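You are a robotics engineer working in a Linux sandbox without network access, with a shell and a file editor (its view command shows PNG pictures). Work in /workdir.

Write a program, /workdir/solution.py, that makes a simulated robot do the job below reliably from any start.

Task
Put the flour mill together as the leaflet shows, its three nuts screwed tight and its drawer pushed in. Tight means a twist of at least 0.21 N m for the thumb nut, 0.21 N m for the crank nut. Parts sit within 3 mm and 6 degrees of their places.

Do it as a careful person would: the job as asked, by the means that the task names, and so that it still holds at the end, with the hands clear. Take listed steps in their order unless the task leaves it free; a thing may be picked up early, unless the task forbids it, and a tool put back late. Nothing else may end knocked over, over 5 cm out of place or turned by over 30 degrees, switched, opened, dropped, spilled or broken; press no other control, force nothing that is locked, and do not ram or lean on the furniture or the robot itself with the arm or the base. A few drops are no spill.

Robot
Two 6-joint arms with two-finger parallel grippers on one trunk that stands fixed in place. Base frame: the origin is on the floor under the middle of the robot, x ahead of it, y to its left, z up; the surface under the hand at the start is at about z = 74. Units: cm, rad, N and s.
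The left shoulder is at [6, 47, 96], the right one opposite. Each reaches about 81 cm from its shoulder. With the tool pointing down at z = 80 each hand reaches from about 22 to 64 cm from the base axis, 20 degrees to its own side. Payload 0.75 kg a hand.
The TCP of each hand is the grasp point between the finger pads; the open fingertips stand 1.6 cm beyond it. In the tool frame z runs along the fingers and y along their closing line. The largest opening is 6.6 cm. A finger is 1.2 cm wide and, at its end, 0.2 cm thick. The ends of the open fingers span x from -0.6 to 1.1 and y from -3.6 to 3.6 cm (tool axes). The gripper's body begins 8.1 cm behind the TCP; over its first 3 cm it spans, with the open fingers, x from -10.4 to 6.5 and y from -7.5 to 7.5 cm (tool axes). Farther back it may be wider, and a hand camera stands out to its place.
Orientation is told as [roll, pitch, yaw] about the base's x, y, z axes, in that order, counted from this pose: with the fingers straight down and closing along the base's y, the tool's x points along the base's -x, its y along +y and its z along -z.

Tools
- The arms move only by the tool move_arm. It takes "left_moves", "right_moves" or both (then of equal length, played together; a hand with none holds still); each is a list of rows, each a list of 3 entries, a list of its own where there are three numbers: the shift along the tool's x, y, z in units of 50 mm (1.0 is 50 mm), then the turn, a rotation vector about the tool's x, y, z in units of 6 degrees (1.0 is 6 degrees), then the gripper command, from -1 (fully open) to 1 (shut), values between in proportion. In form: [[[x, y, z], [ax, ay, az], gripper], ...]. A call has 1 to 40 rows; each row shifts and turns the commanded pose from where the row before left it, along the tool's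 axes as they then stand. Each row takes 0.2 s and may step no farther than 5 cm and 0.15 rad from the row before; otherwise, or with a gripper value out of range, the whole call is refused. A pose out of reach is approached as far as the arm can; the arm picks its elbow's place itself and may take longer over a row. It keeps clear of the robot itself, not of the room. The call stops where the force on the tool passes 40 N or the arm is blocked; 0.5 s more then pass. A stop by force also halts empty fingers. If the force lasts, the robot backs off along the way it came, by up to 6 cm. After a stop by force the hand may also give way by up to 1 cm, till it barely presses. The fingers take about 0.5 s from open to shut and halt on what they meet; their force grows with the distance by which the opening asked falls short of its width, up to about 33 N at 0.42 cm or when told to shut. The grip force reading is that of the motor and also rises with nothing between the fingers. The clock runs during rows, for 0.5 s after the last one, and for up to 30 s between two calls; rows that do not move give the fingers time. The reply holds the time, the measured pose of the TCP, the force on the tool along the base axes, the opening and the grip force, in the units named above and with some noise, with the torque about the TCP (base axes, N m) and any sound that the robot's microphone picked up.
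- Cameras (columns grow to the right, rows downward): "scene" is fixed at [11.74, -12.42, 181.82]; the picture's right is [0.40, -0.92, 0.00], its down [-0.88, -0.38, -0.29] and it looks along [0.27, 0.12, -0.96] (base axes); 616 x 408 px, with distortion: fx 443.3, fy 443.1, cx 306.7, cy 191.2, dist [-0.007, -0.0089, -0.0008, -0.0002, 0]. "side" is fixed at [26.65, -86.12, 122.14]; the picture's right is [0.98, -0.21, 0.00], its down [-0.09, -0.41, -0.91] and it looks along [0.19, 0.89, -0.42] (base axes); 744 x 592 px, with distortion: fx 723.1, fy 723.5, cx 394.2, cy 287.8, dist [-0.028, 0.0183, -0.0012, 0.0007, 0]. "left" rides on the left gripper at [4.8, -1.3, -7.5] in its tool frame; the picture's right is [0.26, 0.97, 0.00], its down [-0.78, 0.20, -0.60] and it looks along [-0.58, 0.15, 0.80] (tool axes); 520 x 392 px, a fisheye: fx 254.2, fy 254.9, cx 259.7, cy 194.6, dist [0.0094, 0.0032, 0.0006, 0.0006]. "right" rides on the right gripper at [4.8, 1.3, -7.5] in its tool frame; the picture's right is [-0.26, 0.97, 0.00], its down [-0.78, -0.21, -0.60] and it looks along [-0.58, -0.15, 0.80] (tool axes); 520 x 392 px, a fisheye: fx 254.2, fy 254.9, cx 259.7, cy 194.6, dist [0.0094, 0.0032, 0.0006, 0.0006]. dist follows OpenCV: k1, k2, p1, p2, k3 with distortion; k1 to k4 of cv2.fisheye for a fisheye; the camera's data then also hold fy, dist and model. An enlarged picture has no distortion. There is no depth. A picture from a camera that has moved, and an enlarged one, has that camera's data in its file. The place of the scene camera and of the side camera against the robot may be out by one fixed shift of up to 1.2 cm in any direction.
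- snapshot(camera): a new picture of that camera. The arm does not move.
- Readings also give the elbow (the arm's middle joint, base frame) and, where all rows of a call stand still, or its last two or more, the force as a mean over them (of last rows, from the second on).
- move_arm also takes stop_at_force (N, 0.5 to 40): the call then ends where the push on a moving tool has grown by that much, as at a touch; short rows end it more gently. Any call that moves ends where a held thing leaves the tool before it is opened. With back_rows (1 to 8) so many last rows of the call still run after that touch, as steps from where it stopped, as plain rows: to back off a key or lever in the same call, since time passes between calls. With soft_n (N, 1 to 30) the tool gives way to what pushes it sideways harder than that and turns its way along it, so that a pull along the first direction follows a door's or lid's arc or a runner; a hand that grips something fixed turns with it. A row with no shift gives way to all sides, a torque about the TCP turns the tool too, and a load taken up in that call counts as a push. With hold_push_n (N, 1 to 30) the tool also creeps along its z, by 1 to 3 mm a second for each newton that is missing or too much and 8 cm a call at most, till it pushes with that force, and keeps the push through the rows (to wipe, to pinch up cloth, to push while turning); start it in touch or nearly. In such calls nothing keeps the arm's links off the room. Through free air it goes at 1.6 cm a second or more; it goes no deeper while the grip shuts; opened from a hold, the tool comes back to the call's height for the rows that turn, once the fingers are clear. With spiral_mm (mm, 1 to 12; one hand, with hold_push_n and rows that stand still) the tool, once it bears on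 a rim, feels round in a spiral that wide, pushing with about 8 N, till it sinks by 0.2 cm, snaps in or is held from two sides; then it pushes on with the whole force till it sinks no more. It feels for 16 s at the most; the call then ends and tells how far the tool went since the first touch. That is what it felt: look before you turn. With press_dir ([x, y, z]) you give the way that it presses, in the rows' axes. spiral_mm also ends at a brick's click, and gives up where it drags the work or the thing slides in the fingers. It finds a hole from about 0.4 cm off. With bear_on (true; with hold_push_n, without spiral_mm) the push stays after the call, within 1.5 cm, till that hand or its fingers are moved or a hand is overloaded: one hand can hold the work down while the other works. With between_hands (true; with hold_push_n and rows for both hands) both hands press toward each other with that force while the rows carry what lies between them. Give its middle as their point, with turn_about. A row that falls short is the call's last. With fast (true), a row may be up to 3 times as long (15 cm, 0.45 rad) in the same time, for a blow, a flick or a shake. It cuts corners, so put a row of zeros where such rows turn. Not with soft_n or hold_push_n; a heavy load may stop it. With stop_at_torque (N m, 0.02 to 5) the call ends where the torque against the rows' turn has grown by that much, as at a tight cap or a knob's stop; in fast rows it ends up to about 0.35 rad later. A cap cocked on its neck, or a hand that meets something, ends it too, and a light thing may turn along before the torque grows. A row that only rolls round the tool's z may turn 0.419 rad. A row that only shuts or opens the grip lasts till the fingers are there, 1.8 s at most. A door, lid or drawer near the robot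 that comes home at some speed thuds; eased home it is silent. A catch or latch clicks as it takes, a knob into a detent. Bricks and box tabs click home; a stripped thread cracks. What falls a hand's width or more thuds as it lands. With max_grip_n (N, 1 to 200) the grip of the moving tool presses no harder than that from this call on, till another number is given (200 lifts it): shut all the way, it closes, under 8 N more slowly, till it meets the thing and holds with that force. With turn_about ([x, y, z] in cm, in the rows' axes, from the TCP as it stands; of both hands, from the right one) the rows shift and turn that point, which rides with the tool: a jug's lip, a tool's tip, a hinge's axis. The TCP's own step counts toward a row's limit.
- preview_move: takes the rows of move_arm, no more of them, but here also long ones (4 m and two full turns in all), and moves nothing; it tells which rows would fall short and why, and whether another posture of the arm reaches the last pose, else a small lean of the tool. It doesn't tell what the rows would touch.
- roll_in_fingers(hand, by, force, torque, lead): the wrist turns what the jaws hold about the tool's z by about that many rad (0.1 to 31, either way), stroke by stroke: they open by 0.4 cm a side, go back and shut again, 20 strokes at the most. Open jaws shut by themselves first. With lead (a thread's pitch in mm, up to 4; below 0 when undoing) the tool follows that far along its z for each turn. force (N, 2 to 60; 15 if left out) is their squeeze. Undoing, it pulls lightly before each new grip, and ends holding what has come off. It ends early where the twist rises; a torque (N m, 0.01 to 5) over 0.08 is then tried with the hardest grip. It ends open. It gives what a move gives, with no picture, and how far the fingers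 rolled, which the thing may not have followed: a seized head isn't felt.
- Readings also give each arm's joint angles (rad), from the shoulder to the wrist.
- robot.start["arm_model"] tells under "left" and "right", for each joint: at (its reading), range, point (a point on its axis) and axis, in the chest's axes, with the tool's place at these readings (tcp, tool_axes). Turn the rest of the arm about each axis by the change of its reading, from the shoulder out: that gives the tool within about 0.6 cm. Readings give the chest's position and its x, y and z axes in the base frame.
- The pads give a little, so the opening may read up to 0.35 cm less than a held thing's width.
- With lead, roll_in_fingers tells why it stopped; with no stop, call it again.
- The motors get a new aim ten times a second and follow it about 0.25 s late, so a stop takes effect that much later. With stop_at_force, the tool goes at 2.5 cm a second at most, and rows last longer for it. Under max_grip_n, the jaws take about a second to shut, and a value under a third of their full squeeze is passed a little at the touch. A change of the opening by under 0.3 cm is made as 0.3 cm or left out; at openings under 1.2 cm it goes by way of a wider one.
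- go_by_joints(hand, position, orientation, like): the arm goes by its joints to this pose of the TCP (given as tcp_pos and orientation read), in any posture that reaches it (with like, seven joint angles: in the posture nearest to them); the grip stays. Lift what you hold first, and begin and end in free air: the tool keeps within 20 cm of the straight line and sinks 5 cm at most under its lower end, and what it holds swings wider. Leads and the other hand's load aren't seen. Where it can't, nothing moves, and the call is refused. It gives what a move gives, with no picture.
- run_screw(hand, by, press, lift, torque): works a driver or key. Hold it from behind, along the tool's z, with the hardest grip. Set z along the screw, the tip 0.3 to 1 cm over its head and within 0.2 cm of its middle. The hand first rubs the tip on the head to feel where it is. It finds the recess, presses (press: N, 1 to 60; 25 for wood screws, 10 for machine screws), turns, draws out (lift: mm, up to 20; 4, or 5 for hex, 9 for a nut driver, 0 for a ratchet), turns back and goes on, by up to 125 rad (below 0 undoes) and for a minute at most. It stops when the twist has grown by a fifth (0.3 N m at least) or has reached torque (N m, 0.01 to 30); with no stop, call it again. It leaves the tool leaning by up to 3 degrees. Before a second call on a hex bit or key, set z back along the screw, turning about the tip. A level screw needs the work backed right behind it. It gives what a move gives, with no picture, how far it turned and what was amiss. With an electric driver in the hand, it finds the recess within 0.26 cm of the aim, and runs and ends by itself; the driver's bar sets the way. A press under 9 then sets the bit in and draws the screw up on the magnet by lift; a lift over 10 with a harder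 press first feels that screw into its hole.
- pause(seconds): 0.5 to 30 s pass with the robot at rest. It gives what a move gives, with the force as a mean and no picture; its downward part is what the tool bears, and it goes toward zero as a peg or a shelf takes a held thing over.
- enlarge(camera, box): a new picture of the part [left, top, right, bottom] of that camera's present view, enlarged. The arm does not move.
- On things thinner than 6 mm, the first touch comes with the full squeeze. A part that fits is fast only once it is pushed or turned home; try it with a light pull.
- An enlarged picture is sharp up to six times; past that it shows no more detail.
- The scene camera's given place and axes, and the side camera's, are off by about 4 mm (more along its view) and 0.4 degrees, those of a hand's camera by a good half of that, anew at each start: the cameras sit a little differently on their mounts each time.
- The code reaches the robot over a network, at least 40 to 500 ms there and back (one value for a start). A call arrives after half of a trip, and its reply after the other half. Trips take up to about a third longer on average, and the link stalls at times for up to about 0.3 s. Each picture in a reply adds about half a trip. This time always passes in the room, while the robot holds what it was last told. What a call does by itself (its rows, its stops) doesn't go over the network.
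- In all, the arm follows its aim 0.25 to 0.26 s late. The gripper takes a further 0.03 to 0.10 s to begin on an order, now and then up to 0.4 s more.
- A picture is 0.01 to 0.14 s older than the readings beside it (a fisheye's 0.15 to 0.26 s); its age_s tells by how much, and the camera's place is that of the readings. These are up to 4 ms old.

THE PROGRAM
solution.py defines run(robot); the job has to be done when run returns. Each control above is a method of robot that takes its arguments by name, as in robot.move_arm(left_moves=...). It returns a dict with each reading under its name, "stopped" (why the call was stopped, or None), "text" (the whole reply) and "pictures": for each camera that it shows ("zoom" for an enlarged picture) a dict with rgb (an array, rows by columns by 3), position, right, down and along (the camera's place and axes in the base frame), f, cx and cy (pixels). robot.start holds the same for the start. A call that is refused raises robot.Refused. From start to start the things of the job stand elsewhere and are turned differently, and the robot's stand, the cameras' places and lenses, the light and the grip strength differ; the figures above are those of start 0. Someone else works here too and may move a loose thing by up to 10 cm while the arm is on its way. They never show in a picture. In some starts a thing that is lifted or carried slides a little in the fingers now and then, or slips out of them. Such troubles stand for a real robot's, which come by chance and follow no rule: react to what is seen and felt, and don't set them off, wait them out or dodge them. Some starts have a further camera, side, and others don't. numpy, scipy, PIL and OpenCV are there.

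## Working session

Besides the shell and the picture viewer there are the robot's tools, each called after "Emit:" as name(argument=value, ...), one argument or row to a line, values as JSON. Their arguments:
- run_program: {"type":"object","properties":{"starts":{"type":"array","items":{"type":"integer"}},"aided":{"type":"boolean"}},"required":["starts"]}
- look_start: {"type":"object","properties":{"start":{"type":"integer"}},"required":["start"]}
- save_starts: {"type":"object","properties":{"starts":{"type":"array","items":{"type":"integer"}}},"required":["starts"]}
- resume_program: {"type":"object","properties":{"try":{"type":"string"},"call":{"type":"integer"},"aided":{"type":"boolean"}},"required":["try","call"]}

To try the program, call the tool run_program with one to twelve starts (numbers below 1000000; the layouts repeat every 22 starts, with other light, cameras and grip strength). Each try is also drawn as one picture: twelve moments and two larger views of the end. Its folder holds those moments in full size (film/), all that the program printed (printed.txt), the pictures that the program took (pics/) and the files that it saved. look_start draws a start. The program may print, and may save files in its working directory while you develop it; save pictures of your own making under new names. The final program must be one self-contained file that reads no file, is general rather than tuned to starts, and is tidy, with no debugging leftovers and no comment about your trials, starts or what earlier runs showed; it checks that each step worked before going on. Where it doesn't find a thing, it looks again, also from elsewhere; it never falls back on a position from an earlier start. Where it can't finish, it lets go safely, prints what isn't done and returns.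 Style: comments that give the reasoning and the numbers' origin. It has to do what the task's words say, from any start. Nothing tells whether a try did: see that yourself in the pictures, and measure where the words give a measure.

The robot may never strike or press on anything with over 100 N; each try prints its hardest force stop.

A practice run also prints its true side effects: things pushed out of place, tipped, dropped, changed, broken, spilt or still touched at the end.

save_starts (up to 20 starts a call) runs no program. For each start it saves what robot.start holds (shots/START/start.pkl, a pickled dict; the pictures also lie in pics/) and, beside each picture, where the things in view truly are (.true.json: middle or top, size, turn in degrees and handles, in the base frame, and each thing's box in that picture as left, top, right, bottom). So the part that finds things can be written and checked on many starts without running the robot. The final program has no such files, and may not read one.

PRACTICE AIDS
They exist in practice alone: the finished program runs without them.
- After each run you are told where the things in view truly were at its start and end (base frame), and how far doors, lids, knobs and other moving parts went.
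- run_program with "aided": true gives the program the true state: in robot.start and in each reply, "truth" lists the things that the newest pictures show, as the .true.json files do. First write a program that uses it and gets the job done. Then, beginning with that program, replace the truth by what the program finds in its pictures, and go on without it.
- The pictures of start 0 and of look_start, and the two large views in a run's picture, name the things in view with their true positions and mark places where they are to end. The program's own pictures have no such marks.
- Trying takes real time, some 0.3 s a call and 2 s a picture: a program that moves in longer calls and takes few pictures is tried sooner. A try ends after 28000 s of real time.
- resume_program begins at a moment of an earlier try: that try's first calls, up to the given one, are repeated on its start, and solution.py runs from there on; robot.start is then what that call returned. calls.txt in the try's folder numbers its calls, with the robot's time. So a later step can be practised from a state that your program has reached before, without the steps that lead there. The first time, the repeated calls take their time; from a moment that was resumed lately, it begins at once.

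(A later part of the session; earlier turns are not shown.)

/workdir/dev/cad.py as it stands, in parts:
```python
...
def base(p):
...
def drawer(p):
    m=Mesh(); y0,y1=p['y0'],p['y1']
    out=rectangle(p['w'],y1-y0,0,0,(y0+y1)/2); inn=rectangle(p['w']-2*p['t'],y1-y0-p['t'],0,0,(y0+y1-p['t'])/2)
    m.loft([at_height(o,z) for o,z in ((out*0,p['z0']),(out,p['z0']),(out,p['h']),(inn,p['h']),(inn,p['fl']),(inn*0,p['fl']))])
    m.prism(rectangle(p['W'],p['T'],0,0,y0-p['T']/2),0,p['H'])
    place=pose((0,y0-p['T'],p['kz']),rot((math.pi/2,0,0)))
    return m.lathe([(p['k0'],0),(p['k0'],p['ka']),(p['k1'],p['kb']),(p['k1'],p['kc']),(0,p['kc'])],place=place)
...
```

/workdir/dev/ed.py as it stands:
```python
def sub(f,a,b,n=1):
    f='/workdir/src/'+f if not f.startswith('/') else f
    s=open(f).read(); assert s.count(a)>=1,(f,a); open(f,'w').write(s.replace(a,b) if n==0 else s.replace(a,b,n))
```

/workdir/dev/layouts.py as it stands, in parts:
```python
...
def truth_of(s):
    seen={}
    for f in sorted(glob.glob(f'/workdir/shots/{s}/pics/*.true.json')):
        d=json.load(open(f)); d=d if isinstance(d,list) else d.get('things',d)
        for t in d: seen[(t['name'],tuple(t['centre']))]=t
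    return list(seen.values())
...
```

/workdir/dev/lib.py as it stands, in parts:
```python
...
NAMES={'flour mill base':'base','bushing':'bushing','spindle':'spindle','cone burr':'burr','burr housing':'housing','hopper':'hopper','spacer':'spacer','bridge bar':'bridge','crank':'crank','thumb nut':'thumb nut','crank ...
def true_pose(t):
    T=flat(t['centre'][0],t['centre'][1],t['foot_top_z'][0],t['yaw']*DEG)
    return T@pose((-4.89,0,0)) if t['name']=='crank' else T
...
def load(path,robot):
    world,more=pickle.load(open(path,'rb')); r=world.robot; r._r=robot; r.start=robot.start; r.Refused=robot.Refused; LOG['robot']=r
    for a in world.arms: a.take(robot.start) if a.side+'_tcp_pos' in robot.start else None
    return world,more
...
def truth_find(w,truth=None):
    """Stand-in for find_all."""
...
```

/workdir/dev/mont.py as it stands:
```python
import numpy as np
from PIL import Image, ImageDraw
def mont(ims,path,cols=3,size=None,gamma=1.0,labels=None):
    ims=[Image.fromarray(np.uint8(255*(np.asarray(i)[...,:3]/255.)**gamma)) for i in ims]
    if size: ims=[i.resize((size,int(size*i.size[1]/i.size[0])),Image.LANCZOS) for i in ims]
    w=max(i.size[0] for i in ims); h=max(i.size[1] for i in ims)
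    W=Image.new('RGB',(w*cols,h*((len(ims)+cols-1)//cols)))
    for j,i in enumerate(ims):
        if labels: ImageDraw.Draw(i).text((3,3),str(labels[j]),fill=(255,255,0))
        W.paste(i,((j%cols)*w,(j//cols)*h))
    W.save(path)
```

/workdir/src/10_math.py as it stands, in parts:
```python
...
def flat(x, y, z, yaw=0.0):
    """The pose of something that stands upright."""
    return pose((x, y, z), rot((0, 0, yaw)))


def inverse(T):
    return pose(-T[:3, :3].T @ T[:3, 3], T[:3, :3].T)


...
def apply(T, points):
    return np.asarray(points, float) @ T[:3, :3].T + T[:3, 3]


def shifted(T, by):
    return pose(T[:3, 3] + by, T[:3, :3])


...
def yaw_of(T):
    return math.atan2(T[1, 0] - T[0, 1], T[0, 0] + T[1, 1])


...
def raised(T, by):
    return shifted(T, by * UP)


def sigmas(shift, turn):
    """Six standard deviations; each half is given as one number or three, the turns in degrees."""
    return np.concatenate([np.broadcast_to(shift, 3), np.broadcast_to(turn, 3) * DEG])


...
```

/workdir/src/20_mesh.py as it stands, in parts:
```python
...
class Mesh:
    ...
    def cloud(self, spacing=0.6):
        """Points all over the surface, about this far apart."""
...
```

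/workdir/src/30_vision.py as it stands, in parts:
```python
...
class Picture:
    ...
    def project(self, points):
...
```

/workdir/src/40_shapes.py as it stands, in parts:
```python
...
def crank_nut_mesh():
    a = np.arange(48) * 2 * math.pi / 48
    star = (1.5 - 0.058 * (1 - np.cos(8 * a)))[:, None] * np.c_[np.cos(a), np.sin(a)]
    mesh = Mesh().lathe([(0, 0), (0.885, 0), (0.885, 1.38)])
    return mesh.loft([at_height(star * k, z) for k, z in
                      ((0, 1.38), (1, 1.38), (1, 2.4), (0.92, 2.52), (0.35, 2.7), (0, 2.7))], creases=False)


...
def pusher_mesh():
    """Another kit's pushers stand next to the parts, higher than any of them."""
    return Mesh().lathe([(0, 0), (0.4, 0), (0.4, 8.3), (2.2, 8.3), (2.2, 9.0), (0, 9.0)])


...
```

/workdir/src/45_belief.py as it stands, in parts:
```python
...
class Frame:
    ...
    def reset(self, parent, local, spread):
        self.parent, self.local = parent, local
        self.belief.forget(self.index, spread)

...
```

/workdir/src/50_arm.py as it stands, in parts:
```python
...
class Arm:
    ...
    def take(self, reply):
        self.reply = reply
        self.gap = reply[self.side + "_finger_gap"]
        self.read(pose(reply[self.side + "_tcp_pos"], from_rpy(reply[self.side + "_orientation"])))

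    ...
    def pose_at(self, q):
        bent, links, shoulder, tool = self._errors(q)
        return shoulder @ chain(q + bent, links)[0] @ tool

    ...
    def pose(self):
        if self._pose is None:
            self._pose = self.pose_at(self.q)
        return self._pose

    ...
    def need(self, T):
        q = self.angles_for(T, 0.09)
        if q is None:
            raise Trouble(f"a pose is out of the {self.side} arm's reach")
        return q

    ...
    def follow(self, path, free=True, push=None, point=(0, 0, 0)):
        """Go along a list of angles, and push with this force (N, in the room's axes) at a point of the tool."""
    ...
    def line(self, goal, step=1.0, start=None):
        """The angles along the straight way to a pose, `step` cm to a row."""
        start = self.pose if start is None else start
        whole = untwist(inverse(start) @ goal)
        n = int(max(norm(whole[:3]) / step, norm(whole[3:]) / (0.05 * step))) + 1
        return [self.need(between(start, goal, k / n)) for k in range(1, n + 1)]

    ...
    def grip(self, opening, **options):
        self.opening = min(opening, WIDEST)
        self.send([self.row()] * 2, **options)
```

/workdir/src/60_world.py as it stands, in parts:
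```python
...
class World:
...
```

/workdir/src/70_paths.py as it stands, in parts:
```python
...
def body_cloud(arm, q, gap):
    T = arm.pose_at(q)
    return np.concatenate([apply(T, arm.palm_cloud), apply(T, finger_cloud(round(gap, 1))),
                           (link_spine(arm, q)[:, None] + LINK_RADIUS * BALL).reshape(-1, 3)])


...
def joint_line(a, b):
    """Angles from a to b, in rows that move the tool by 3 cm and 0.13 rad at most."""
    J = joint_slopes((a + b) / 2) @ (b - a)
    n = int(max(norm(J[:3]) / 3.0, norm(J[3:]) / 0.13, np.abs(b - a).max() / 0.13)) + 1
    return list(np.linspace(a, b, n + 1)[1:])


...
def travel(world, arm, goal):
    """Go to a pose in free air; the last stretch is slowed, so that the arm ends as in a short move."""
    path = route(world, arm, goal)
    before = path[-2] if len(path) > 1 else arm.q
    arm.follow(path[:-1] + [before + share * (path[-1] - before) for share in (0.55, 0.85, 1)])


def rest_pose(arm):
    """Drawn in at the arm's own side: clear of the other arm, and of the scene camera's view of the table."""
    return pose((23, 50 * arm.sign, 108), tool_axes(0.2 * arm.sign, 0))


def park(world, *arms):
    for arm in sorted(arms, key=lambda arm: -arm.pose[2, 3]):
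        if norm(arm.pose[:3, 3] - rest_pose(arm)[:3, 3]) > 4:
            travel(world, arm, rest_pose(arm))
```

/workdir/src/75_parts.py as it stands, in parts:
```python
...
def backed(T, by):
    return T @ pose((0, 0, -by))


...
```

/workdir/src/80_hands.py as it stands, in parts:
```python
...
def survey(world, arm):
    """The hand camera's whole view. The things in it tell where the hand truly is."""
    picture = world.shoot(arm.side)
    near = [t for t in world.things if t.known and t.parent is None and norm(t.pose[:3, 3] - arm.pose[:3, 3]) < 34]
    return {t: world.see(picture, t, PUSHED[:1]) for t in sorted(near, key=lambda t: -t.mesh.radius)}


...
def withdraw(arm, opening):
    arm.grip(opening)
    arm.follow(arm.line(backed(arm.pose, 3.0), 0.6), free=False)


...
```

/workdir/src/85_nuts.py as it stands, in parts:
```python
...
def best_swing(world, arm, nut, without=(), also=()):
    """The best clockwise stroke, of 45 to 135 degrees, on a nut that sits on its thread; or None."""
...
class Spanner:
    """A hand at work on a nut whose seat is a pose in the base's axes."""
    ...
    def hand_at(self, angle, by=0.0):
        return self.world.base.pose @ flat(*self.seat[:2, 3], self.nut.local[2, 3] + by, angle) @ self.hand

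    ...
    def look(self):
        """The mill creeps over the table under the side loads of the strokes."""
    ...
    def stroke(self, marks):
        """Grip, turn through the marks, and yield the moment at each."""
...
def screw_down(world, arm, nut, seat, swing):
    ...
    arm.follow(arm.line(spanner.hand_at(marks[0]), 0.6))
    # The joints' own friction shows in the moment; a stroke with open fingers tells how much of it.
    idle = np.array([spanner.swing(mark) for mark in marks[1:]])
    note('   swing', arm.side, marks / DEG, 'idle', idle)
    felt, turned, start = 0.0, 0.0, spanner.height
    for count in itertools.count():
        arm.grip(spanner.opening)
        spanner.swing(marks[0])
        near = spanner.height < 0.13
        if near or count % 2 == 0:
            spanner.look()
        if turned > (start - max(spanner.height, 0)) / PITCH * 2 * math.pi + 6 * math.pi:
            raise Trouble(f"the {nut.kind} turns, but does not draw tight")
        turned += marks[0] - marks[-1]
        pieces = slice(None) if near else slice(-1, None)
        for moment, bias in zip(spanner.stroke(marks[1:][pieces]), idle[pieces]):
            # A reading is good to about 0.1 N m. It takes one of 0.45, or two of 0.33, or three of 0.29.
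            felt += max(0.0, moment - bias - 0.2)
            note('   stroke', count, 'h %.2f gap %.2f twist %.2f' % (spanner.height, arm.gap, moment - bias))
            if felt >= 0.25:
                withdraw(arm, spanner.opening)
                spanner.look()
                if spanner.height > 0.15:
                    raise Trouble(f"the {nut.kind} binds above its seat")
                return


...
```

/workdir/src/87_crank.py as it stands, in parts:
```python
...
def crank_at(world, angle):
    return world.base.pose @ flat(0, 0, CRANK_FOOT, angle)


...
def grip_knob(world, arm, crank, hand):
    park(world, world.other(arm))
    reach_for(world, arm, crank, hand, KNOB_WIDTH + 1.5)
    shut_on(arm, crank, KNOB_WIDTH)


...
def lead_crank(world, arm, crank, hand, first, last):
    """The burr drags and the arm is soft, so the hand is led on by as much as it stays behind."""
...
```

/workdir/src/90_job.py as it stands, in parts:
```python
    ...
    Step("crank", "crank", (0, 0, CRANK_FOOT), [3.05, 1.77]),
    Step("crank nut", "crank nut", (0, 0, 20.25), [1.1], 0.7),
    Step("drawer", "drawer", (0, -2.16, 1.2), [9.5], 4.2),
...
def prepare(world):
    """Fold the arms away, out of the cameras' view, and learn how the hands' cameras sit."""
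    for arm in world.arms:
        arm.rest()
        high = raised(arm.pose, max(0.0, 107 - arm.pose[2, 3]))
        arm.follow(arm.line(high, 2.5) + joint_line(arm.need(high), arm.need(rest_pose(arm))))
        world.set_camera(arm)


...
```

View /workdir/runs/046_start0/film.png

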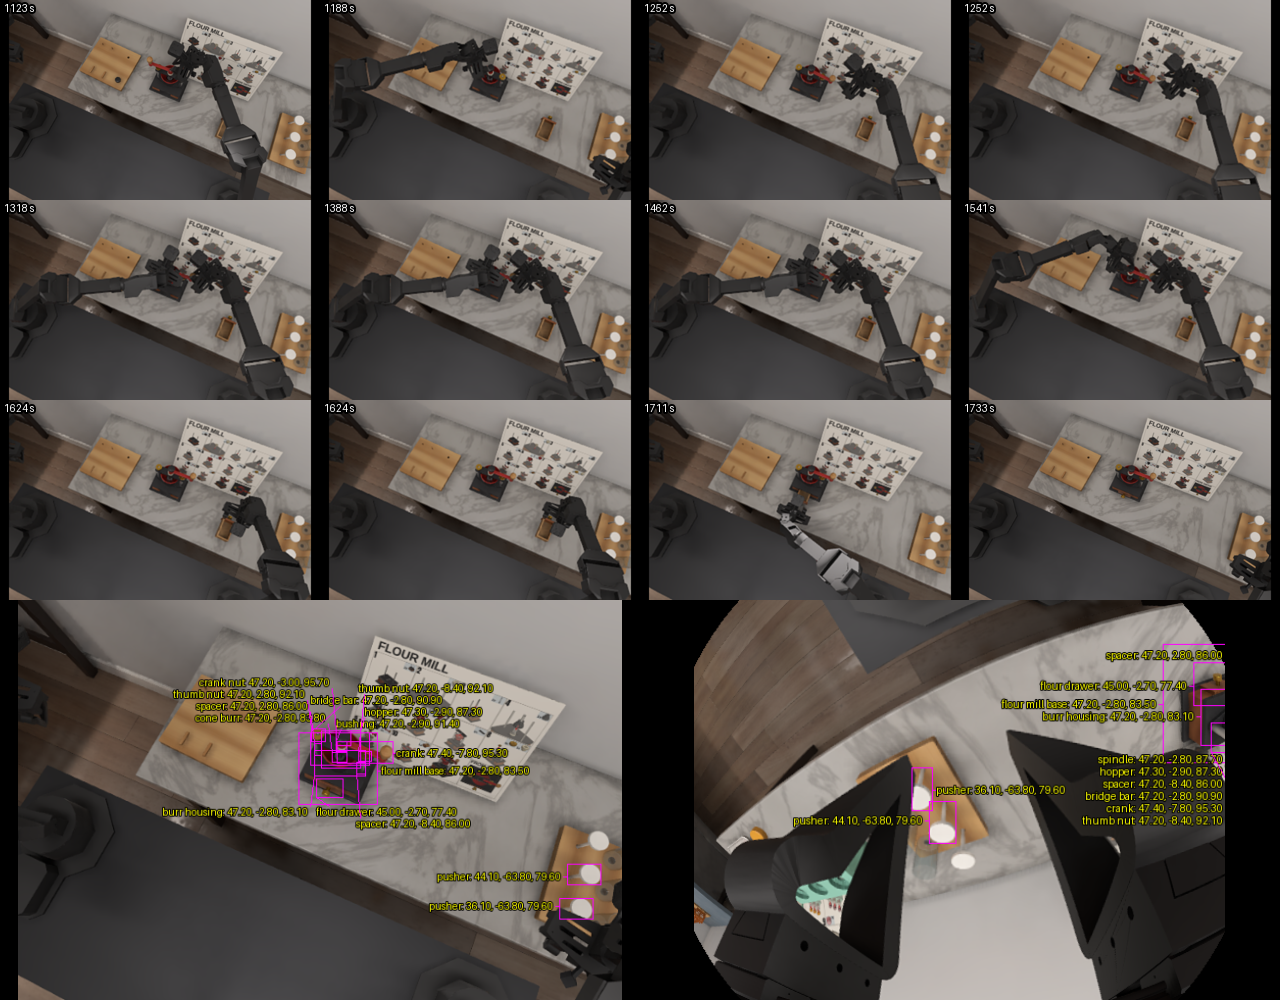

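```bash
cd /workdir; cat > solution.py <<'EOF'
import sys; sys.path.insert(0,'/workdir/dev')
import lib
from lib import *
def run(robot):
    w,more=load(glob.glob('/workdir/runs/046_start0/state/*drawer.pkl')[0],robot)
    b=w.base; L,R=w.arms
    crank=w.all('crank')[0]
    def tr():
        t=w.robot.enlarge(camera='side',box=[int(v) for v in np.r_[px-30,px+30]])
        cv2.imwrite('side%d.png'%w.robot.n,np.asarray(t['pictures']['zoom']['rgb'])[...,::-1])
        for x in t['truth']:
            if x['name'] in('crank','crank nut','spindle'): print({k:x[k] for k in ('name','centre','foot_top_z','yaw','tilt')})
    cam=w.cameras['side']; px=cam.lens.project(apply(inverse(cam.pose)@b.pose,(0,0,20.3)))
    park(w,R); tr()
    nut=w.add('crank nut',crank_nut_mesh()); nut.known=True; seat=flat(0,0,20.25); nut.reset(b,flat(0,0,20.3),sigmas(0.04,(0.3,0.3,10)))
    n=len(nut.mesh.triangles); m=b.mesh; ne=len(nut.mesh.edges); m.triangles=m.triangles[:-n]; m.edges=m.edges[:-ne]; m.crease=m.crease[:-ne]; b.cloud=b.cloud[:-len(nut.cloud)]
    hand=KNOB_HOLDS[165,35][0]
    grip_knob(w,R,crank,hand); lead_crank(w,R,crank,hand,yaw_of(crank.local),0.0)
    swing=best_swing(w,L,nut,also=[body_cloud(R,R.need(crank_at(w,-0.2)@hand),2.6)])
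    sp=Spanner(w,L,nut,seat,swing); marks=np.linspace(swing.first,swing.last,7)
    L.grip(sp.opening); travel(w,L,backed(sp.hand_at(marks[0]),3.0)); survey(w,L); sp.look(); L.follow(L.line(sp.hand_at(marks[0]),0.6))
    idle=np.array([sp.swing(m) for m in marks[1:]]); print('idle',idle)
    for k in range(4):
        L.grip(sp.opening); sp.swing(marks[0]); sp.look(); print('h',sp.height,'yaw',yaw_of(nut.local)/DEG)
        R.take(L.reply); r0=R.pose[:3,3].copy()
        for mo,bi in zip(sp.stroke(marks[1:]),idle):
            R.take(L.reply); print('  twist %.2f gap %.2f'%(mo-bi,L.gap),'holder',R.pose[:3,3]-r0,L.reply['right_ft_force'],L.reply['text'][-80:] if 'sound' in L.reply['text'] else '')
        L.grip(sp.opening); tr()
    withdraw(L,sp.opening); park(w,L); withdraw(R,4.1); park(w,R); tr()
EOF
```

```text
(no output)
```

Emit:
resume_program(
  try="046_start0",
  call=1123,
  aided=true,
)

```text
start 0: the program ran to its end; ended at 1729 s after 90 calls; force stops 0; side effects: none; picture: runs/047_start0/film.png
truly, at the start (base frame, cm): flour mill base middle [46.5, -2.0, 83.5], turned -92.0 degrees; flour drawer middle [38.0, -36.5, 76.2], turned 87.0 degrees; bushing middle [46.3, 39.1, 76.9], turned -93.0 degrees; bushing middle [46.0, 33.1, 76.9], turned -93.0 degrees; spindle middle [52.5, 22.8, 82.1], turned -93.0 degrees; cone burr middle [45.1, 25.7, 77.6], turned -93.0 degrees; burr housing middle [29.4, -10.7, 76.3], turned -30.0 degrees; hopper middle [39.7, -24.7, 76.6], turned -153.0 degrees; spacer middle [53.8, 38.8, 80.4], turned -93.0 degrees; spacer middle [53.5, 32.8, 80.4], turned -93.0 degrees; bridge bar middle [38.5, 33.5, 77.2], turned -93.0 degrees; crank middle [48.8, -26.3, 76.9], turned 87.0 degrees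; thumb nut middle [34.8, 11.6, 74.7], turned 65.0 degrees; thumb nut middle [30.4, 1.7, 74.7], turned -32.0 degrees; crank nut middle [38.4, 21.5, 77.3], turned 87.0 degrees; mill parts board middle [45.9, 30.1, 76.0], turned -93.0 degrees
truly, at the end (base frame, cm): flour mill base middle [47.2, -2.8, 83.5], turned -90.0 degrees; flour drawer middle [38.0, -36.5, 76.2], turned 87.0 degrees; bushing middle [47.2, -2.9, 91.4], turned 148.0 degrees; spindle middle [47.2, -2.9, 87.6], turned -8.0 degrees; cone burr middle [47.2, -2.9, 83.8], turned -8.0 degrees; burr housing middle [47.2, -2.8, 83.1], turned 90.0 degrees; hopper middle [47.3, -2.9, 87.3], turned -91.0 degrees; spacer middle [47.2, 2.8, 86.0], turned 178.0 degrees; spacer middle [47.2, -8.4, 86.0], turned -176.0 degrees; bridge bar middle [47.2, -2.8, 90.9], turned 90.0 degrees; crank middle [47.1, -7.8, 95.4], turned -91.0 degrees; thumb nut middle [47.2, 2.8, 92.1], turned -78.0 degrees; thumb nut middle [47.2, -8.4, 92.1], turned -5.0 degrees; crank nut middle [47.2, -2.9, 95.7], turned 11.0 degrees; pusher middle [36.1, -63.8, 79.6], turned -90.0 degrees; pusher middle [44.1, -63.8, 79.6], turned -90.0 degrees
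tre': [47.2, -2.8, 87.7], 'foot_top_z': [79.9, 95.4], 'yaw': -6.0, 'tilt': 1}
{'name': 'crank', 'centre': [47.2, -7.5, 95.5], 'foot_top_z': [92.5, 98.6], 'yaw': -91.0, 'tilt': 1}
{'name': 'crank nut', 'centre': [47.3, -2.6, 95.7], 'foot_top_z': [94.3, 97.0], 'yaw': 13.0, 'tilt': 1}
   fit 1184 mill      le f 491 sup 0.53 odd 1.8 n  533 d [-0.3 -0.1 -0.3 -0.2  0.   0.4] 0.25s
   fit 1184 crank nut le f 491 sup 0.64 odd 4.3 n  138 d [-0.4 -0.2  0.4  0.2 -0.5 -8.8] 0.04s
h 0.14748755657425505 yaw -30.928020961247366
  twist 0.46 gap 2.71 holder [ 0.02 -0.04  0.02] [-2.6, -0.1, -3.1] 
  twist 0.50 gap 2.71 holder [-0.03  0.03  0.01] [-1.6, -1.0, -3.5] 
  twist 0.38 gap 2.71 holder [-0.04  0.04  0.01] [-2.2, 0.6, -3.1] 
  twist 0.41 gap 2.71 holder [-0.04  0.04  0.01] [-2.1, -0.2, -2.7] 
  twist 0.60 gap 2.71 holder [-0.04  0.03  0.01] [-2.9, -0.8, -3.6] 
  twist 0.39 gap 2.71 holder [-0.06  0.05  0.01] [-2.9, 0.0, -2.9] 
{'name': 'spindle', 'centre': [47.2, -2.8, 87.7], 'foot_top_z': [79.9, 95.4], 'yaw': -7.0, 'tilt': 1}
{'name': 'crank', 'centre': [47.2, -7.5, 95.5], 'foot_top_z': [92.5, 98.6], 'yaw': -91.0, 'tilt': 1}
{'name': 'crank nut', 'centre': [47.3, -2.6, 95.7], 'foot_top_z': [94.3, 97.0], 'yaw': 12.0, 'tilt': 1}
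   fit 1197 mill      le f 489 sup 0.52 odd 1.8 n  539 d [ 0.  -0.5 -0.4 -0.2  0.   0.4] 0.17s
   fit 1197 crank nut le f 489 sup 0.63 odd 3.5 n  137 d [-0.3 -0.1  0.1  0.2 -0.4 -9.1] 0.03s
h 0.1397670732419236 yaw -31.33522195508748
  twist 0.51 gap 2.71 holder [-0.01 -0.01  0.01] [-3.2, -0.3, -3.4] 
  twist 0.52 gap 2.71 holder [-0.03  0.01  0.01] [-2.3, -0.4, -2.9] 
  twist 0.41 gap 2.67 holder [-0.03  0.01  0.01] [-2.4, -0.2, -3.0] 
  twist 0.38 gap 2.71 holder [-0.04  0.02  0.01] [-3.7, -0.7, -3.1] 
  twist 0.47 gap 2.71 holder [-0.04  0.02  0.01] [-3.2, -0.5, -3.6] 
  twist 0.42 gap 2.71 holder [-0.05  0.02  0.01] [-2.9, -0.3, -3.2] 
{'name': 'spindle', 'centre': [47.2, -2.8, 87.7], 'foot_top_z': [79.9, 95.4], 'yaw': -8.0, 'tilt': 1}
{'name': 'crank', 'centre': [47.2, -7.5, 95.5], 'foot_top_z': [92.5, 98.6], 'yaw': -91.0, 'tilt': 1}
{'name': 'crank nut', 'centre': [47.3, -2.6, 95.7], 'foot_top_z': [94.3, 97.1], 'yaw': 11.0, 'tilt': 1}
{'name': 'spindle', 'centre': [47.2, -2.9, 87.6], 'foot_top_z': [79.9, 95.4], 'yaw': -8.0, 'tilt': 1}
{'name': 'crank', 'centre': [47.1, -7.8, 95.4], 'foot_top_z': [92.4, 98.3], 'yaw': -91.0, 'tilt': 0}
{'name': 'crank nut', 'centre': [47.2, -2.9, 95.7], 'foot_top_z': [94.3, 97.0], 'yaw': 11.0, 'tilt': 0}
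```

```bash
cd /workdir; python3 - <<'EOF'
import sys; sys.path.insert(0,'/workdir/dev')
from ed import sub
sub('90_job.py','(0, 0, 20.25), [1.1], 0.7','(0, 0, 20.3), [1.05], 0.65')
sub('85_nuts.py','if spanner.height > 0.15:','if spanner.height > 0.25:')
sub('85_nuts.py','near = spanner.height < 0.13','near = spanner.height < 0.17')
EOF
cat dev/layouts.py; cat > dev/dry.py <<'EOF'
"""The whole program without physics: the arms go where they are told."""
import sys; sys.path.insert(0,'/workdir/dev')
import lib, layouts, traceback
from lib import *
class Fake:
    def __init__(s,start): s.start=start; s.clock=0
def dry(seed,verbose=True):
    start=pickle.load(open(f'/workdir/shots/{seed}/start.pkl','rb')); truth=layouts.truth_of(seed)
    truth=list(truth.values()) if isinstance(truth,dict) else truth
    W={}
    def follow(s,path,free=True,push=None,point=None):
        s.q=np.array(path[-1]); s._pose=None; s.aim=s.q.copy(); s.robot.clock+=0.2*len(path)+0.8
        nut=[t for t in W['w'].things if 'nut' in t.kind and t.parent is W['w'].base]
        s.reply=dict(s.reply); s.reply[s.side+'_moment']=[0,0,0.5*(s.opening==0 and any(t.local[2,3]<{'thumb nut':17.37,'crank nut':20.31}[t.kind] for t in nut))]
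    def inch(s,way,point,free=True): follow(s,[s.need(shifted(s.pose,way))])
    def grip(s,opening,**k): s.opening=min(opening,WIDEST); s.gap=s.opening; s.robot.clock+=1.5
    Arm.follow,Arm.inch,Arm.grip=follow,inch,grip
    Arm.rest=Arm.relax=Arm.settle=lambda s:None
    World.shoot=lambda s,*a,**k:1
    def see(s,p,t,moves=()): t.support=1; return True
    World.see=see; World.set_camera=lambda s,a:None
    def shut(arm,thing,width): arm.opening=0; arm.gap=width
    lib.shut_on=shut; lib.has_width=lambda a,w:True
    def find(w):
        W['w']=w
        if not w.things:
            truth_find(w,list(truth))
            b=w.base.pose
            for dx in (-10.4,-2.4,5.6):
                p=w.add('pusher',pusher_mesh()); p.reset(None,flat(b[0,3]+dx,b[1,3]-61.8,76),ON_TABLE); p.known=True
        for t in w.things: t.known=True
    lib.find_all=find; lib.TRIES=1
    t0=[time.process_time()]
    def note(*a):
        if a[0].strip().split()[0] in ('take','aside','base','swing','crank','#####'):
            if a[0]=='#####': a=(a[1],)
            print('  ',*[x.round(0) if isinstance(x,np.ndarray) else x for x in a],'(%.0fs)'%(time.process_time()-t0[0]),flush=True); t0[0]=time.process_time()
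    lib.note=note
    _W=World.__init__
    def init(s,r): _W(s,r); W['w']=s
    World.__init__=init
    print('=== layout',seed); r=Fake(start)
    try: lib.run(r)
    except Exception: traceback.print_exc(file=sys.stdout)
    World.__init__=_W
    print('clock',r.clock)
if __name__=='__main__':
    for s in sys.argv[1:]: dry(int(s))
EOF
export OMP_NUM_THREADS=1 OPENBLAS_NUM_THREADS=1; time python3 dev/dry.py 0
```

```text
import sys; sys.path.insert(0,'/workdir/dev')
from lib import *
def truth_of(s):
    seen={}
    for f in sorted(glob.glob(f'/workdir/shots/{s}/pics/*.true.json')):
        d=json.load(open(f)); d=d if isinstance(d,list) else d.get('things',d)
        for t in d: seen[(t['name'],tuple(t['centre']))]=t
    return list(seen.values())
if __name__=='__main__':
    for s in range(22):
        tr=truth_of(s); out=[]
        for k in ('base','board','housing','hopper','crank','drawer','thumb nut'):
            for t in tr:
                if NAMES.get(t['name'])==k: out.append('%s(%d,%d%s)'%(k[:3],t['centre'][0],t['centre'][1],',%d'%t['yaw'] if k in('base','housing','crank','drawer') else ''))
        st=pickle.load(open(f'/workdir/shots/{s}/start.pkl','rb'))
        print(s,' '.join(out),'side' if 'side' in st['pictures'] else '')
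=== layout 0
Stopped: a pose is out of the right arm's reach. Not done: lower bushing, spindle, cone burr, burr housing, first spacer, second spacer, hopper, bridge, upper bushing, first thumb nut, second thumb nut, crank, crank nut, drawer.
clock 7.800000000000001
real	0m0.649s
user	0m0.465s
sys	0m0.095s
```

```bash
cd /workdir; cat > /tmp/t2.py <<'EOF'
import sys; sys.path.insert(0,'/workdir/dev')
from lib import *
class F: pass
for s in range(40):
    r=F(); r.start=pickle.load(open(f'/workdir/shots/{s}/start.pkl','rb')); w=World(r); out=[]
    for a in w.arms:
        p=joint_line(a.q,a.need(rest_pose(a))); z=[a.pose_at(q)[2,3] for q in p]
        out.append('%s %s q%s zmin %.0f'%(a.side[0],a.pose[:3,3].round(0),a.q.round(1),min(z)))
    c=w.cameras['scene']; print(s,*out,'| scene',c.pose[:3,3].round(0),c.pose[:3,2].round(2),'f',round(c.lens.f),c.lens.width, 'side' if 'side' in w.cameras else '')
EOF
python3 /tmp/t2.py
```

```text
0 l [ 35.  32. 110.] q[-0.5  0.1  1.3  0.   1.7 -0.5] zmin 108 r [ 35.  -3. 100.] q[ 1.   0.9  0.5 -0.   1.7  1. ] zmin 102 | scene [ 12. -12. 182.] [ 0.27  0.12 -0.96] f 443 616 side
1 l [ 34.  24. 109.] q[-0.7  0.2  1.2 -0.   1.7 -0.7] zmin 108 r [ 34.  -8. 103.] q[ 0.9  0.6  0.8 -0.   1.7  0.9] zmin 104 | scene [ 55.   0. 186.] [-0.25  0.01 -0.97] f 576 616 side
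2 l [ 34.   8. 104.] q[-0.9  0.7  0.7  0.   1.7 -0.9] zmin 105 r [ 31. -17. 109.] q[ 0.9  0.3  1.1 -0.   1.7  0.9] zmin 108 | scene [ 52. -16. 186.] [-0.13  0.05 -0.99] f 504 616 side
3 l [ 44.  41. 107.] q[-0.2  0.3  1.2  0.   1.6 -0.2] zmin 108 r [29.  2. 98.] q[1.1 0.9 0.5 0.  1.7 1.1] zmin 99 | scene [ -6.   6. 179.] [ 0.39  0.03 -0.92] f 577 616 side
4 l [ 37.  28. 109.] q[-0.5  0.2  1.2  0.   1.7 -0.5] zmin 108 r [ 35.  -6. 103.] q[1.  0.8 0.6 0.  1.8 1. ] zmin 104 | scene [ 55.  -5. 185.] [-0.08  0.1  -0.99] f 467 616 side
5 l [ 31.  17. 109.] q[-0.9  0.3  1.1  0.   1.7 -0.9] zmin 108 r [ 32. -15. 104.] q[0.9 0.4 1.2 0.  1.6 0.9] zmin 105 | scene [  8. -38. 183.] [ 0.31  0.26 -0.91] f 488 616 side
6 l [ 26.  13. 109.] q[-1.   0.3  1.1  0.   1.7 -1. ] zmin 108 r [ 39. -15.  98.] q[0.8 0.6 1.1 0.  1.5 0.8] zmin 99 | scene [ 38.  24. 177.] [-0.02 -0.27 -0.96] f 413 616 side
7 l [ 39.  40. 107.] q[-0.2  0.1  1.4  0.   1.6 -0.2] zmin 108 r [35. -0. 98.] q[ 1.   1.   0.4 -0.   1.8  1. ] zmin 99 | scene [ 41.   3. 220.] [-0.09 -0.01 -1.  ] f 577 616 side
8 l [ 30.  19. 110.] q[-0.9  0.3  1.2 -0.   1.7 -0.9] zmin 108 r [ 28.  -5. 107.] q[1.1 0.7 0.7 0.  1.8 1.1] zmin 108 | scene [ 52. -18. 178.] [-0.15  0.22 -0.96] f 394 616 side
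9 l [ 31.  17. 108.] q[-0.9  0.3  1.2  0.   1.7 -0.9] zmin 108 r [ 34. -11. 105.] q[0.9 0.6 0.9 0.  1.7 0.9] zmin 106 | scene [ 54.   1. 219.] [-0.15 -0.06 -0.99] f 577 616 side
10 l [ 42.  77. 101.] q[0.7 0.6 1.  0.  1.6 0.7] zmin 102 r [ 30. -19. 111.] q[ 0.9  0.3  1.1 -0.   1.8  0.9] zmin 108 | scene [ 63.   4. 207.] [-0.18 -0.13 -0.97] f 521 616 side
11 l [34. 10. 98.] q[-0.9  0.6  1.1 -0.   1.5 -0.9] zmin 99 r [ 31. -17. 108.] q[ 0.9  0.3  1.2 -0.   1.7  0.9] zmin 108 | scene [ 64. -15. 183.] [-0.21  0.07 -0.97] f 561 616 side
12 l [ 30.  18. 107.] q[-0.9  0.3  1.2  0.   1.6 -0.9] zmin 108 r [35. -6. 98.] q[1.  0.7 0.9 0.  1.6 1. ] zmin 99 | scene [ 13. -22. 181.] [ 0.34  0.23 -0.91] f 448 616 side
13 l [ 39.  26. 103.] q[-0.6  0.3  1.3 -0.   1.5 -0.6] zmin 105 r [ 35.  -6. 102.] q[1.  0.7 0.7 0.  1.7 1. ] zmin 103 | scene [ 12. -35. 183.] [ 0.24  0.3  -0.92] f 569 616 side
14 l [ 32.  15. 106.] q[-0.9  0.4  1.1  0.   1.6 -0.9] zmin 107 r [ 34. -11. 101.] q[ 0.9  0.5  1.1 -0.   1.5  0.9] zmin 102 | scene [ 58.   3. 187.] [-0.19 -0.1  -0.98] f 424 616 side
15 l [ 28.  76. 109.] q[0.9 0.2 1.2 0.  1.7 0.9] zmin 108 r [ 34. -11. 105.] q[0.9 0.5 0.9 0.  1.7 0.9] zmin 106 | scene [ 52.  44. 200.] [-0.04 -0.34 -0.94] f 515 616 side
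16 l [35. 68. 97.] q[ 0.6  0.3  1.6 -0.   1.3  0.6] zmin 99 r [ 31. -18. 107.] q[0.9 0.3 1.2 0.  1.6 0.9] zmin 107 | scene [  4.  30. 194.] [ 0.37 -0.16 -0.92] f 508 616 side
17 l [ 37.  19. 102.] q[-0.7  0.4  1.2  0.   1.5 -0.7] zmin 103 r [ 27. -11. 107.] q[1.  0.4 1.1 0.  1.7 1. ] zmin 108 | scene [ 59.  14. 183.] [-0.15 -0.11 -0.98] f 488 616 side
18 l [38. 17. 98.] q[-0.7  0.5  1.3  0.   1.4 -0.7] zmin 99 r [ 38. -17.  98.] q[ 0.8  0.5  1.2 -0.   1.4  0.7] zmin 99 | scene [ 39.  17. 218.] [ 0.01 -0.12 -0.99] f 540 616 side
19 l [ 34.  29. 101.] q[-0.6  0.1  1.6 -0.   1.4 -0.6] zmin 102 r [ 28.  -6. 105.] q[ 1.1  0.6  0.9 -0.   1.7  1.1] zmin 106 | scene [ 62.  -5. 186.] [-0.11  0.13 -0.99] f 432 616 side
20 l [ 36.  21. 105.] q[-0.7  0.3  1.2  0.   1.6 -0.7] zmin 106 r [ 34.  -9. 102.] q[ 0.9  0.6  0.9 -0.   1.6  0.9] zmin 104 | scene [ 51.   1. 188.] [ 0.    0.02 -1.  ] f 479 616 side
21 l [ 30.  19. 110.] q[-0.9  0.2  1.2 -0.   1.7 -0.9] zmin 108 r [ 27. -10. 108.] q[1.1 0.4 1.  0.  1.7 1. ] zmin 108 | scene [ 51.  14. 184.] [-0.11 -0.11 -0.99] f 499 616 side
22 l [ 35.  30. 104.] q[-0.5  0.1  1.5  0.   1.5 -0.5] zmin 105 r [ 29.  -4. 104.] q[ 1.1  0.7  0.7 -0.   1.7  1.1] zmin 105 | scene [ 38.  -2. 184.] [-0.03 -0.   -1.  ] f 478 616 side
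23 l [ 37.  19. 102.] q[-0.7  0.4  1.2  0.   1.5 -0.7] zmin 103 r [ 28.  -9. 106.] q[1.1 0.5 1.  0.  1.7 1.1] zmin 107 | scene [ 50. -16. 221.] [-0.1   0.12 -0.99] f 515 616 side
24 l [ 34.   9. 100.] q[-0.9  0.6  1.   0.   1.6 -0.9] zmin 101 r [ 32. -14. 104.] q[0.9 0.4 1.1 0.  1.6 0.9] zmin 105 | scene [ 62.  10. 181.] [-0.22 -0.18 -0.96] f 387 616 side
25 l [ 37.  34. 101.] q[-0.4  0.2  1.6  0.   1.4 -0.4] zmin 102 r [ 29.   2. 100.] q[1.1 1.  0.4 0.  1.8 1.1] zmin 102 | scene [ 61.  -1. 217.] [-0.12  0.06 -0.99] f 577 616 side
26 l [ 44.  39. 103.] q[-0.2  0.3  1.3  0.   1.5 -0.2] zmin 105 r [35. -2. 98.] q[1.  0.9 0.6 0.  1.7 1. ] zmin 99 | scene [ 52.   1. 186.] [-0.14  0.04 -0.99] f 530 616 side
27 l [ 32.  16. 102.] q[-0.9  0.4  1.3  0.   1.5 -0.9] zmin 103 r [ 32. -15. 103.] q[0.9 0.4 1.2 0.  1.5 0.9] zmin 104 | scene [ 52.   1. 184.] [-0.13 -0.09 -0.99] f 508 616 side
28 l [ 32.  16. 103.] q[-0.9  0.4  1.3 -0.   1.5 -0.9] zmin 104 r [ 32. -15. 102.] q[0.9 0.4 1.2 0.  1.5 0.9] zmin 103 | scene [ 53.  16. 177.] [-0.09 -0.21 -0.97] f 466 616 side
29 l [ 32.  27. 107.] q[-0.7  0.1  1.5 -0.   1.6 -0.7] zmin 107 r [35. -2. 98.] q[ 1.   0.9  0.6 -0.   1.7  1. ] zmin 99 | scene [ 54.  10. 218.] [-0.17 -0.06 -0.98] f 577 616 side
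30 l [ 35.  23. 104.] q[-0.7  0.3  1.4  0.   1.5 -0.7] zmin 105 r [ 34.  -9. 103.] q[ 0.9  0.6  0.9 -0.   1.7  0.9] zmin 104 | scene [ 50.   8. 215.] [-0.14 -0.06 -0.99] f 577 616 side
31 l [ 26.  12. 109.] q[-1.   0.4  1.1  0.   1.7 -1. ] zmin 108 r [ 34. -10.  98.] q[ 0.9  0.6  1.1 -0.   1.5  0.9] zmin 99 | scene [ 60.   5. 181.] [-0.27 -0.11 -0.96] f 550 616 side
32 l [33. 12. 98.] q[-0.9  0.5  1.2  0.   1.4 -0.9] zmin 99 r [ 36. -21. 103.] q[0.7 0.3 1.3 0.  1.5 0.7] zmin 104 | scene [ 49. -16. 223.] [-0.08 -0.01 -1.  ] f 577 616 side
33 l [ 33.  12. 101.] q[-0.9  0.5  1.1  0.   1.5 -0.9] zmin 103 r [ 26. -13. 109.] q[ 1.   0.3  1.1 -0.   1.7  1. ] zmin 108 | scene [ 49.  -3. 186.] [-0.06 -0.09 -0.99] f 392 616 side
34 l [ 33.  25. 111.] q[-0.7  0.2  1.2 -0.   1.7 -0.7] zmin 108 r [34. -9. 98.] q[0.9 0.6 1.  0.  1.5 0.9] zmin 99 | scene [ 14. -25. 181.] [ 0.33  0.26 -0.91] f 442 616 side
35 l [ 35.  29. 101.] q[-0.5  0.2  1.6 -0.   1.4 -0.5] zmin 102 r [ 35.  -7. 101.] q[ 1.   0.7  0.8 -0.   1.6  0.9] zmin 102 | scene [  5.  12. 184.] [ 0.3  -0.1  -0.95] f 545 616 side
36 l [ 31.  17. 108.] q[-0.9  0.3  1.1  0.   1.7 -0.9] zmin 108 r [ 32. -14. 100.] q[ 0.9  0.4  1.3 -0.   1.5  0.9] zmin 102 | scene [ 62. -36. 183.] [-0.15  0.24 -0.96] f 423 616 side
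37 l [ 39.  25. 103.] q[-0.6  0.3  1.3 -0.   1.5 -0.6] zmin 104 r [34. -9. 98.] q[ 0.9  0.6  1.1 -0.   1.5  0.9] zmin 99 | scene [ 65.   1. 186.] [-0.17 -0.05 -0.98] f 508 616 side
38 l [35. 68. 97.] q[ 0.6  0.3  1.6 -0.   1.3  0.6] zmin 99 r [ 31. -16. 107.] q[0.9 0.3 1.2 0.  1.7 0.9] zmin 108 | scene [-14.   7. 227.] [ 0.37  0.02 -0.93] f 577 616 side
39 l [ 37.  20. 101.] q[-0.7  0.4  1.3  0.   1.5 -0.7] zmin 102 r [ 33. -11.  98.] q[0.9 0.5 1.2 0.  1.4 0.9] zmin 99 | scene [ 61.  18. 182.] [-0.2  -0.18 -0.96] f 404 616 side
```

```bash
cd /workdir; python3 - <<'EOF'
import sys; sys.path.insert(0,'/workdir/dev')
from ed import sub
sub('90_job.py','''        high = raised(arm.pose, max(0.0, 107 - arm.pose[2, 3]))
        arm.follow(arm.line(high, 2.5) + joint_line(arm.need(high), arm.need(rest_pose(arm))))
''','''        arm.follow(joint_line(arm.q, arm.need(rest_pose(arm))))     # up and outward, over everything
''')
EOF
export OMP_NUM_THREADS=1 OPENBLAS_NUM_THREADS=1; time python3 dev/dry.py 0
```

```text
=== layout 0
   lower bushing (1s)
     take bushing left (0, 35) -0.96 150 90 (5s)
   spindle (2s)
     take spindle left (45, 42) -0.55 90 90 (2s)
   cone burr (3s)
     take burr left (30, 42) -1.71 90 0 (1s)
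   burr housing (1s)
     take housing left (90, 42) -2.11 180 0 (1s)
   first spacer (1s)
     take spacer left (0, 50) -2.5 165 75 (3s)
   second spacer (1s)
     take spacer left (0, 42) -0.84 345 90 (1s)
   hopper (1s)
     take hopper right (-90, 0) -0.21 90 90 (2s)
   bridge (1s)
     take bridge left (0, 35) -1.22 180 0 (0s)
   upper bushing (2s)
     take bushing left (0, 35) -0.61 180 45 (1s)
   first thumb nut (1s)
     take thumb nut left (0, 35) -0.36 345 60 (6s)
      swing left [105.  73.  41.   9. -22.] idle [0. 0. 0. 0.] (2s)
   second thumb nut (0s)
     take thumb nut right (0, 35) -0.37 15 165 (3s)
      swing right [210. 176. 142. 109.  75.] idle [0. 0. 0. 0.] (3s)
   crank (0s)
     take crank right (0, 30) -0.47 0 90 (0s)
   crank nut (2s)
     take crank nut left (22.5, 35) -0.35 315 15 (1s)
      crank right 136 50 (23s)
      crank right 50 0 (1s)
      swing left [ 68.  35.   3. -30.] idle [0. 0. 0.] (1s)
   drawer (0s)
     take drawer right (90, 35) -1.75 0 0 (0s)
The mill is put together.
clock 1057.6999999999985
real	1m23.684s
user	1m20.326s
sys	0m0.130s
```

```bash
cd /workdir; export OMP_NUM_THREADS=1 OPENBLAS_NUM_THREADS=1; mkdir -p logs; (nohup python3 dev/dry.py 10 11 16 19 5 4 2 21 1 3 6 > logs/dryA.txt 2>&1 &) ; (nohup python3 dev/dry.py 7 8 9 12 13 14 15 17 18 20 > logs/dryB.txt 2>&1 &) ; python3 - <<'EOF'
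import sys; sys.path.insert(0,'/workdir/dev')
from mont import *
from PIL import Image
ims=[Image.open(f'/workdir/shots/{s}/pics/000_scene.png').resize((462,306),Image.LANCZOS) for s in (1,3,5,6,8,10,15,16,19,24,33,38)]
mont(ims,'/workdir/pics/m.png',3)
EOF
```

```text
(no output)
```

View /workdir/pics/m.png

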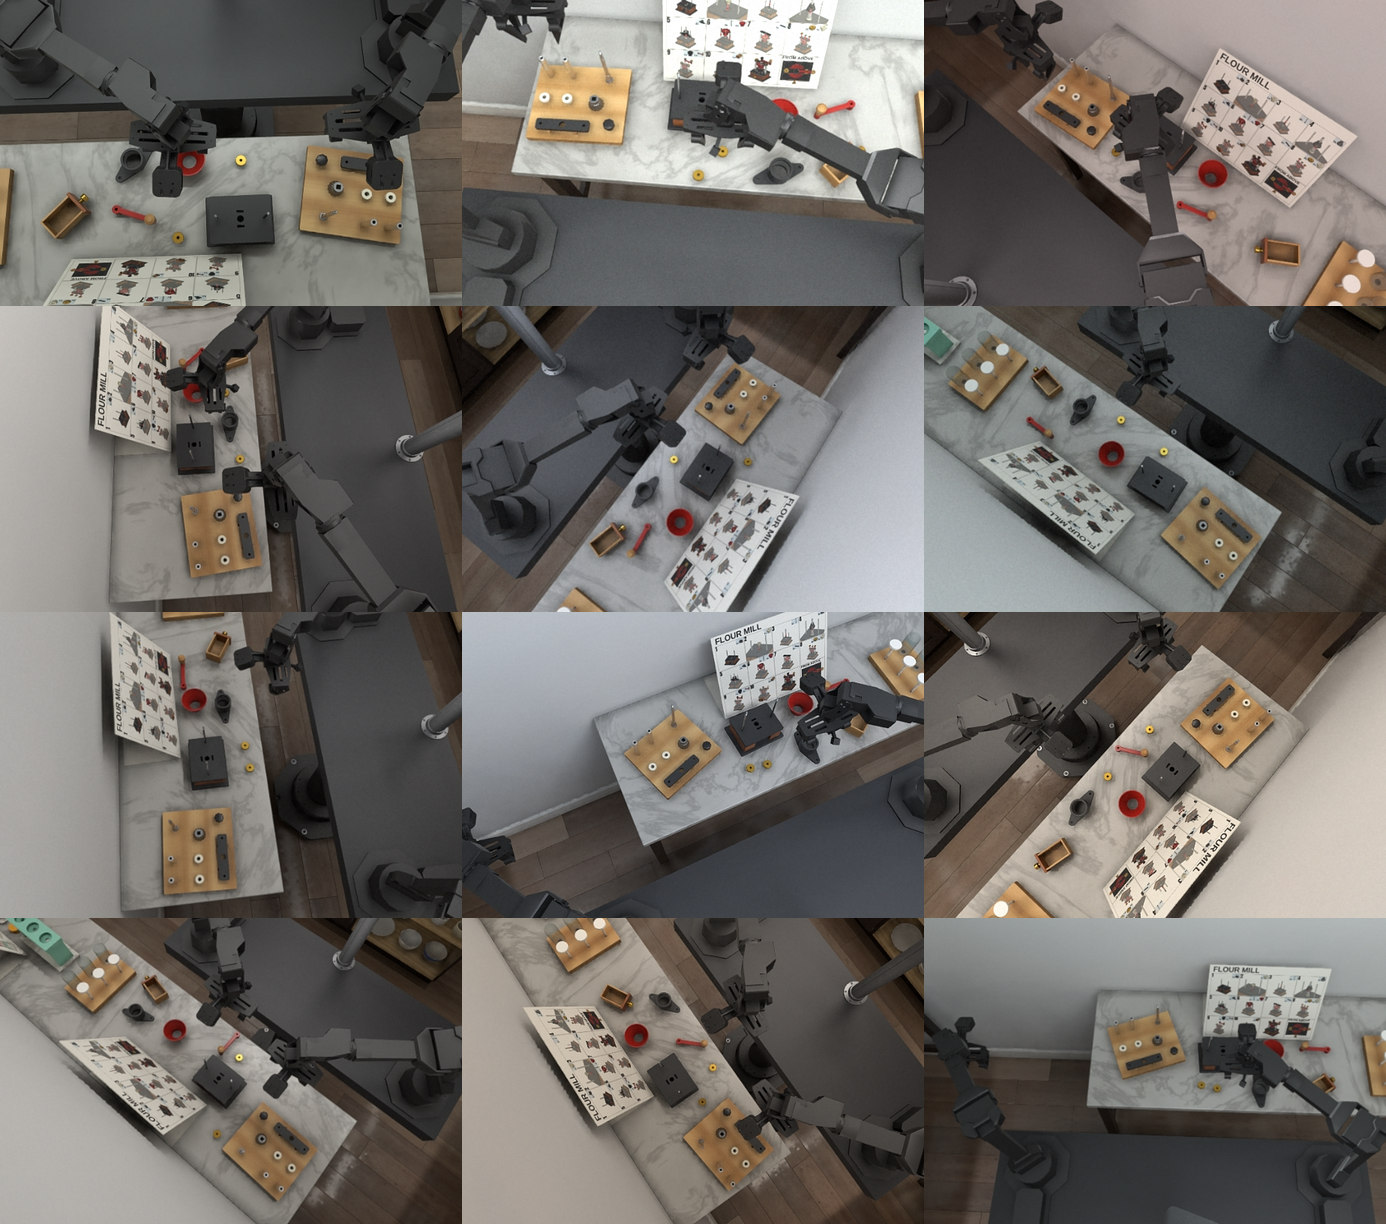

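```bash
cd /workdir; cat > /tmp/t3.py <<'EOF'
import sys; sys.path.insert(0,'/workdir/dev')
from layouts import *
for s in range(0,22):
    tr=truth_of(s); B=[t for t in tr if t['name']=='mill parts board'][0]; T=inverse(true_pose(B)); b=true_pose([t for t in tr if t['name']=='flour mill base'][0])
    o=[]
    for k in ('bushing','spindle','burr','spacer','bridge','crank nut'):
        for t in sorted([t for t in tr if NAMES.get(t['name'])==k],key=lambda t:t['centre'][1]): p=apply(T,true_pose(t)[:3,3]); o.append('%s(%.1f,%.1f)'%(k[:3],p[0],p[1]))
    lf=[t for t in tr if 'leaflet' in t['name']]
    print(s,'yaw',B['yaw'],*o, 'leaf',[(t['centre'],t['yaw']) for t in lf], set(t['name'] for t in tr if t['name'] not in NAMES))
EOF
python3 /tmp/t3.py; cat logs/dryA.txt | cut -c1-150 | head -120
```

```text
0 yaw -93.0 bus(-3.0,-0.1) bus(-9.0,-0.1) spi(6.9,7.0) bur(4.4,-0.6) spa(-3.1,7.4) spa(-9.1,7.4) bri(-3.0,-7.6) cra(9.0,-7.0) leaf [] set()
1 yaw -100.0 bus(-2.9,-0.0) bus(-8.9,0.0) spi(7.0,7.0) bur(4.6,-0.5) spa(-2.9,7.5) spa(-8.9,7.5) bri(-3.0,-7.5) cra(9.1,-7.0) leaf [] set()
2 yaw -92.0 bus(-3.0,-0.0) bus(-9.0,-0.0) spi(7.1,7.0) bur(4.5,-0.5) spa(-3.0,7.5) spa(-9.0,7.5) bri(-3.0,-7.5) cra(9.0,-7.1) leaf [] set()
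3 yaw -89.0 bus(-3.0,-0.0) bus(-9.0,-0.0) spi(6.9,7.1) bur(4.5,-0.5) spa(-3.1,7.5) spa(-9.1,7.5) bri(-3.0,-7.5) cra(9.0,-7.0) leaf [] set()
4 yaw -88.0 bus(-3.0,0.0) bus(-8.9,0.0) spi(7.0,7.1) bur(4.6,-0.5) spa(-3.0,7.5) spa(-9.0,7.5) bri(-2.9,-7.5) cra(9.1,-6.9) leaf [] set()
5 yaw -84.0 bus(-3.0,0.0) bus(-9.0,0.0) spi(7.0,6.9) bur(4.5,-0.6) spa(-3.0,7.5) spa(-9.0,7.5) bri(-3.0,-7.5) cra(8.9,-7.1) leaf [] set()
=== layout 10
   base move 67.1 15.4 5.6 [47.  2.] 93 ['crank nut'] left (2s)
     aside crank nut [ 37. -15.] 30 (4s)
     take crank nut left (22.5, 42) -1.4 270 270 (0s)
   base move 67.1 16.1 5.6 [47.  2.] 93 [] left (2s)
   lower bushing (1s)
     take bushing left (0, 35) -0.92 150 270 (3s)
   spindle (2s)
     take spindle left (30, 35) -0.68 0 180 (1s)
   cone burr (4s)
     take burr left (30, 35) -2.11 0 0 (1s)
   burr housing (2s)
     take housing right (90, 48) -2.21 0 180 (1s)
   first spacer (5s)
     take spacer left (0, 42) -0.79 0 270 (2s)
   second spacer (0s)
     take spacer left (0, 50) -1.66 0 255 (0s)
   hopper (2s)
     take hopper right (-90, 0) -0.24 60 285 (2s)
   bridge (3s)
     take bridge left (0, 35) -0.51 0 180 (0s)
   upper bushing (2s)
     take bushing left (0, 35) -0.59 165 195 (1s)
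   first thumb nut (2s)Traceback (most recent call last):
  File "/tmp/t3.py", line 4, in <module>
    tr=truth_of(s); B=[t for t in tr if t['name']=='mill parts board'][0]; T=inverse(true_pose(B)); b=true_pose([t for t in tr if t['name']=='flour mill base'][0])
                      ~~~~~~~~~~~~~~~~~~~~~~~~~~~~~~~~~~~~~~~~~~~~~~~~^^^
IndexError: list index out of range
```

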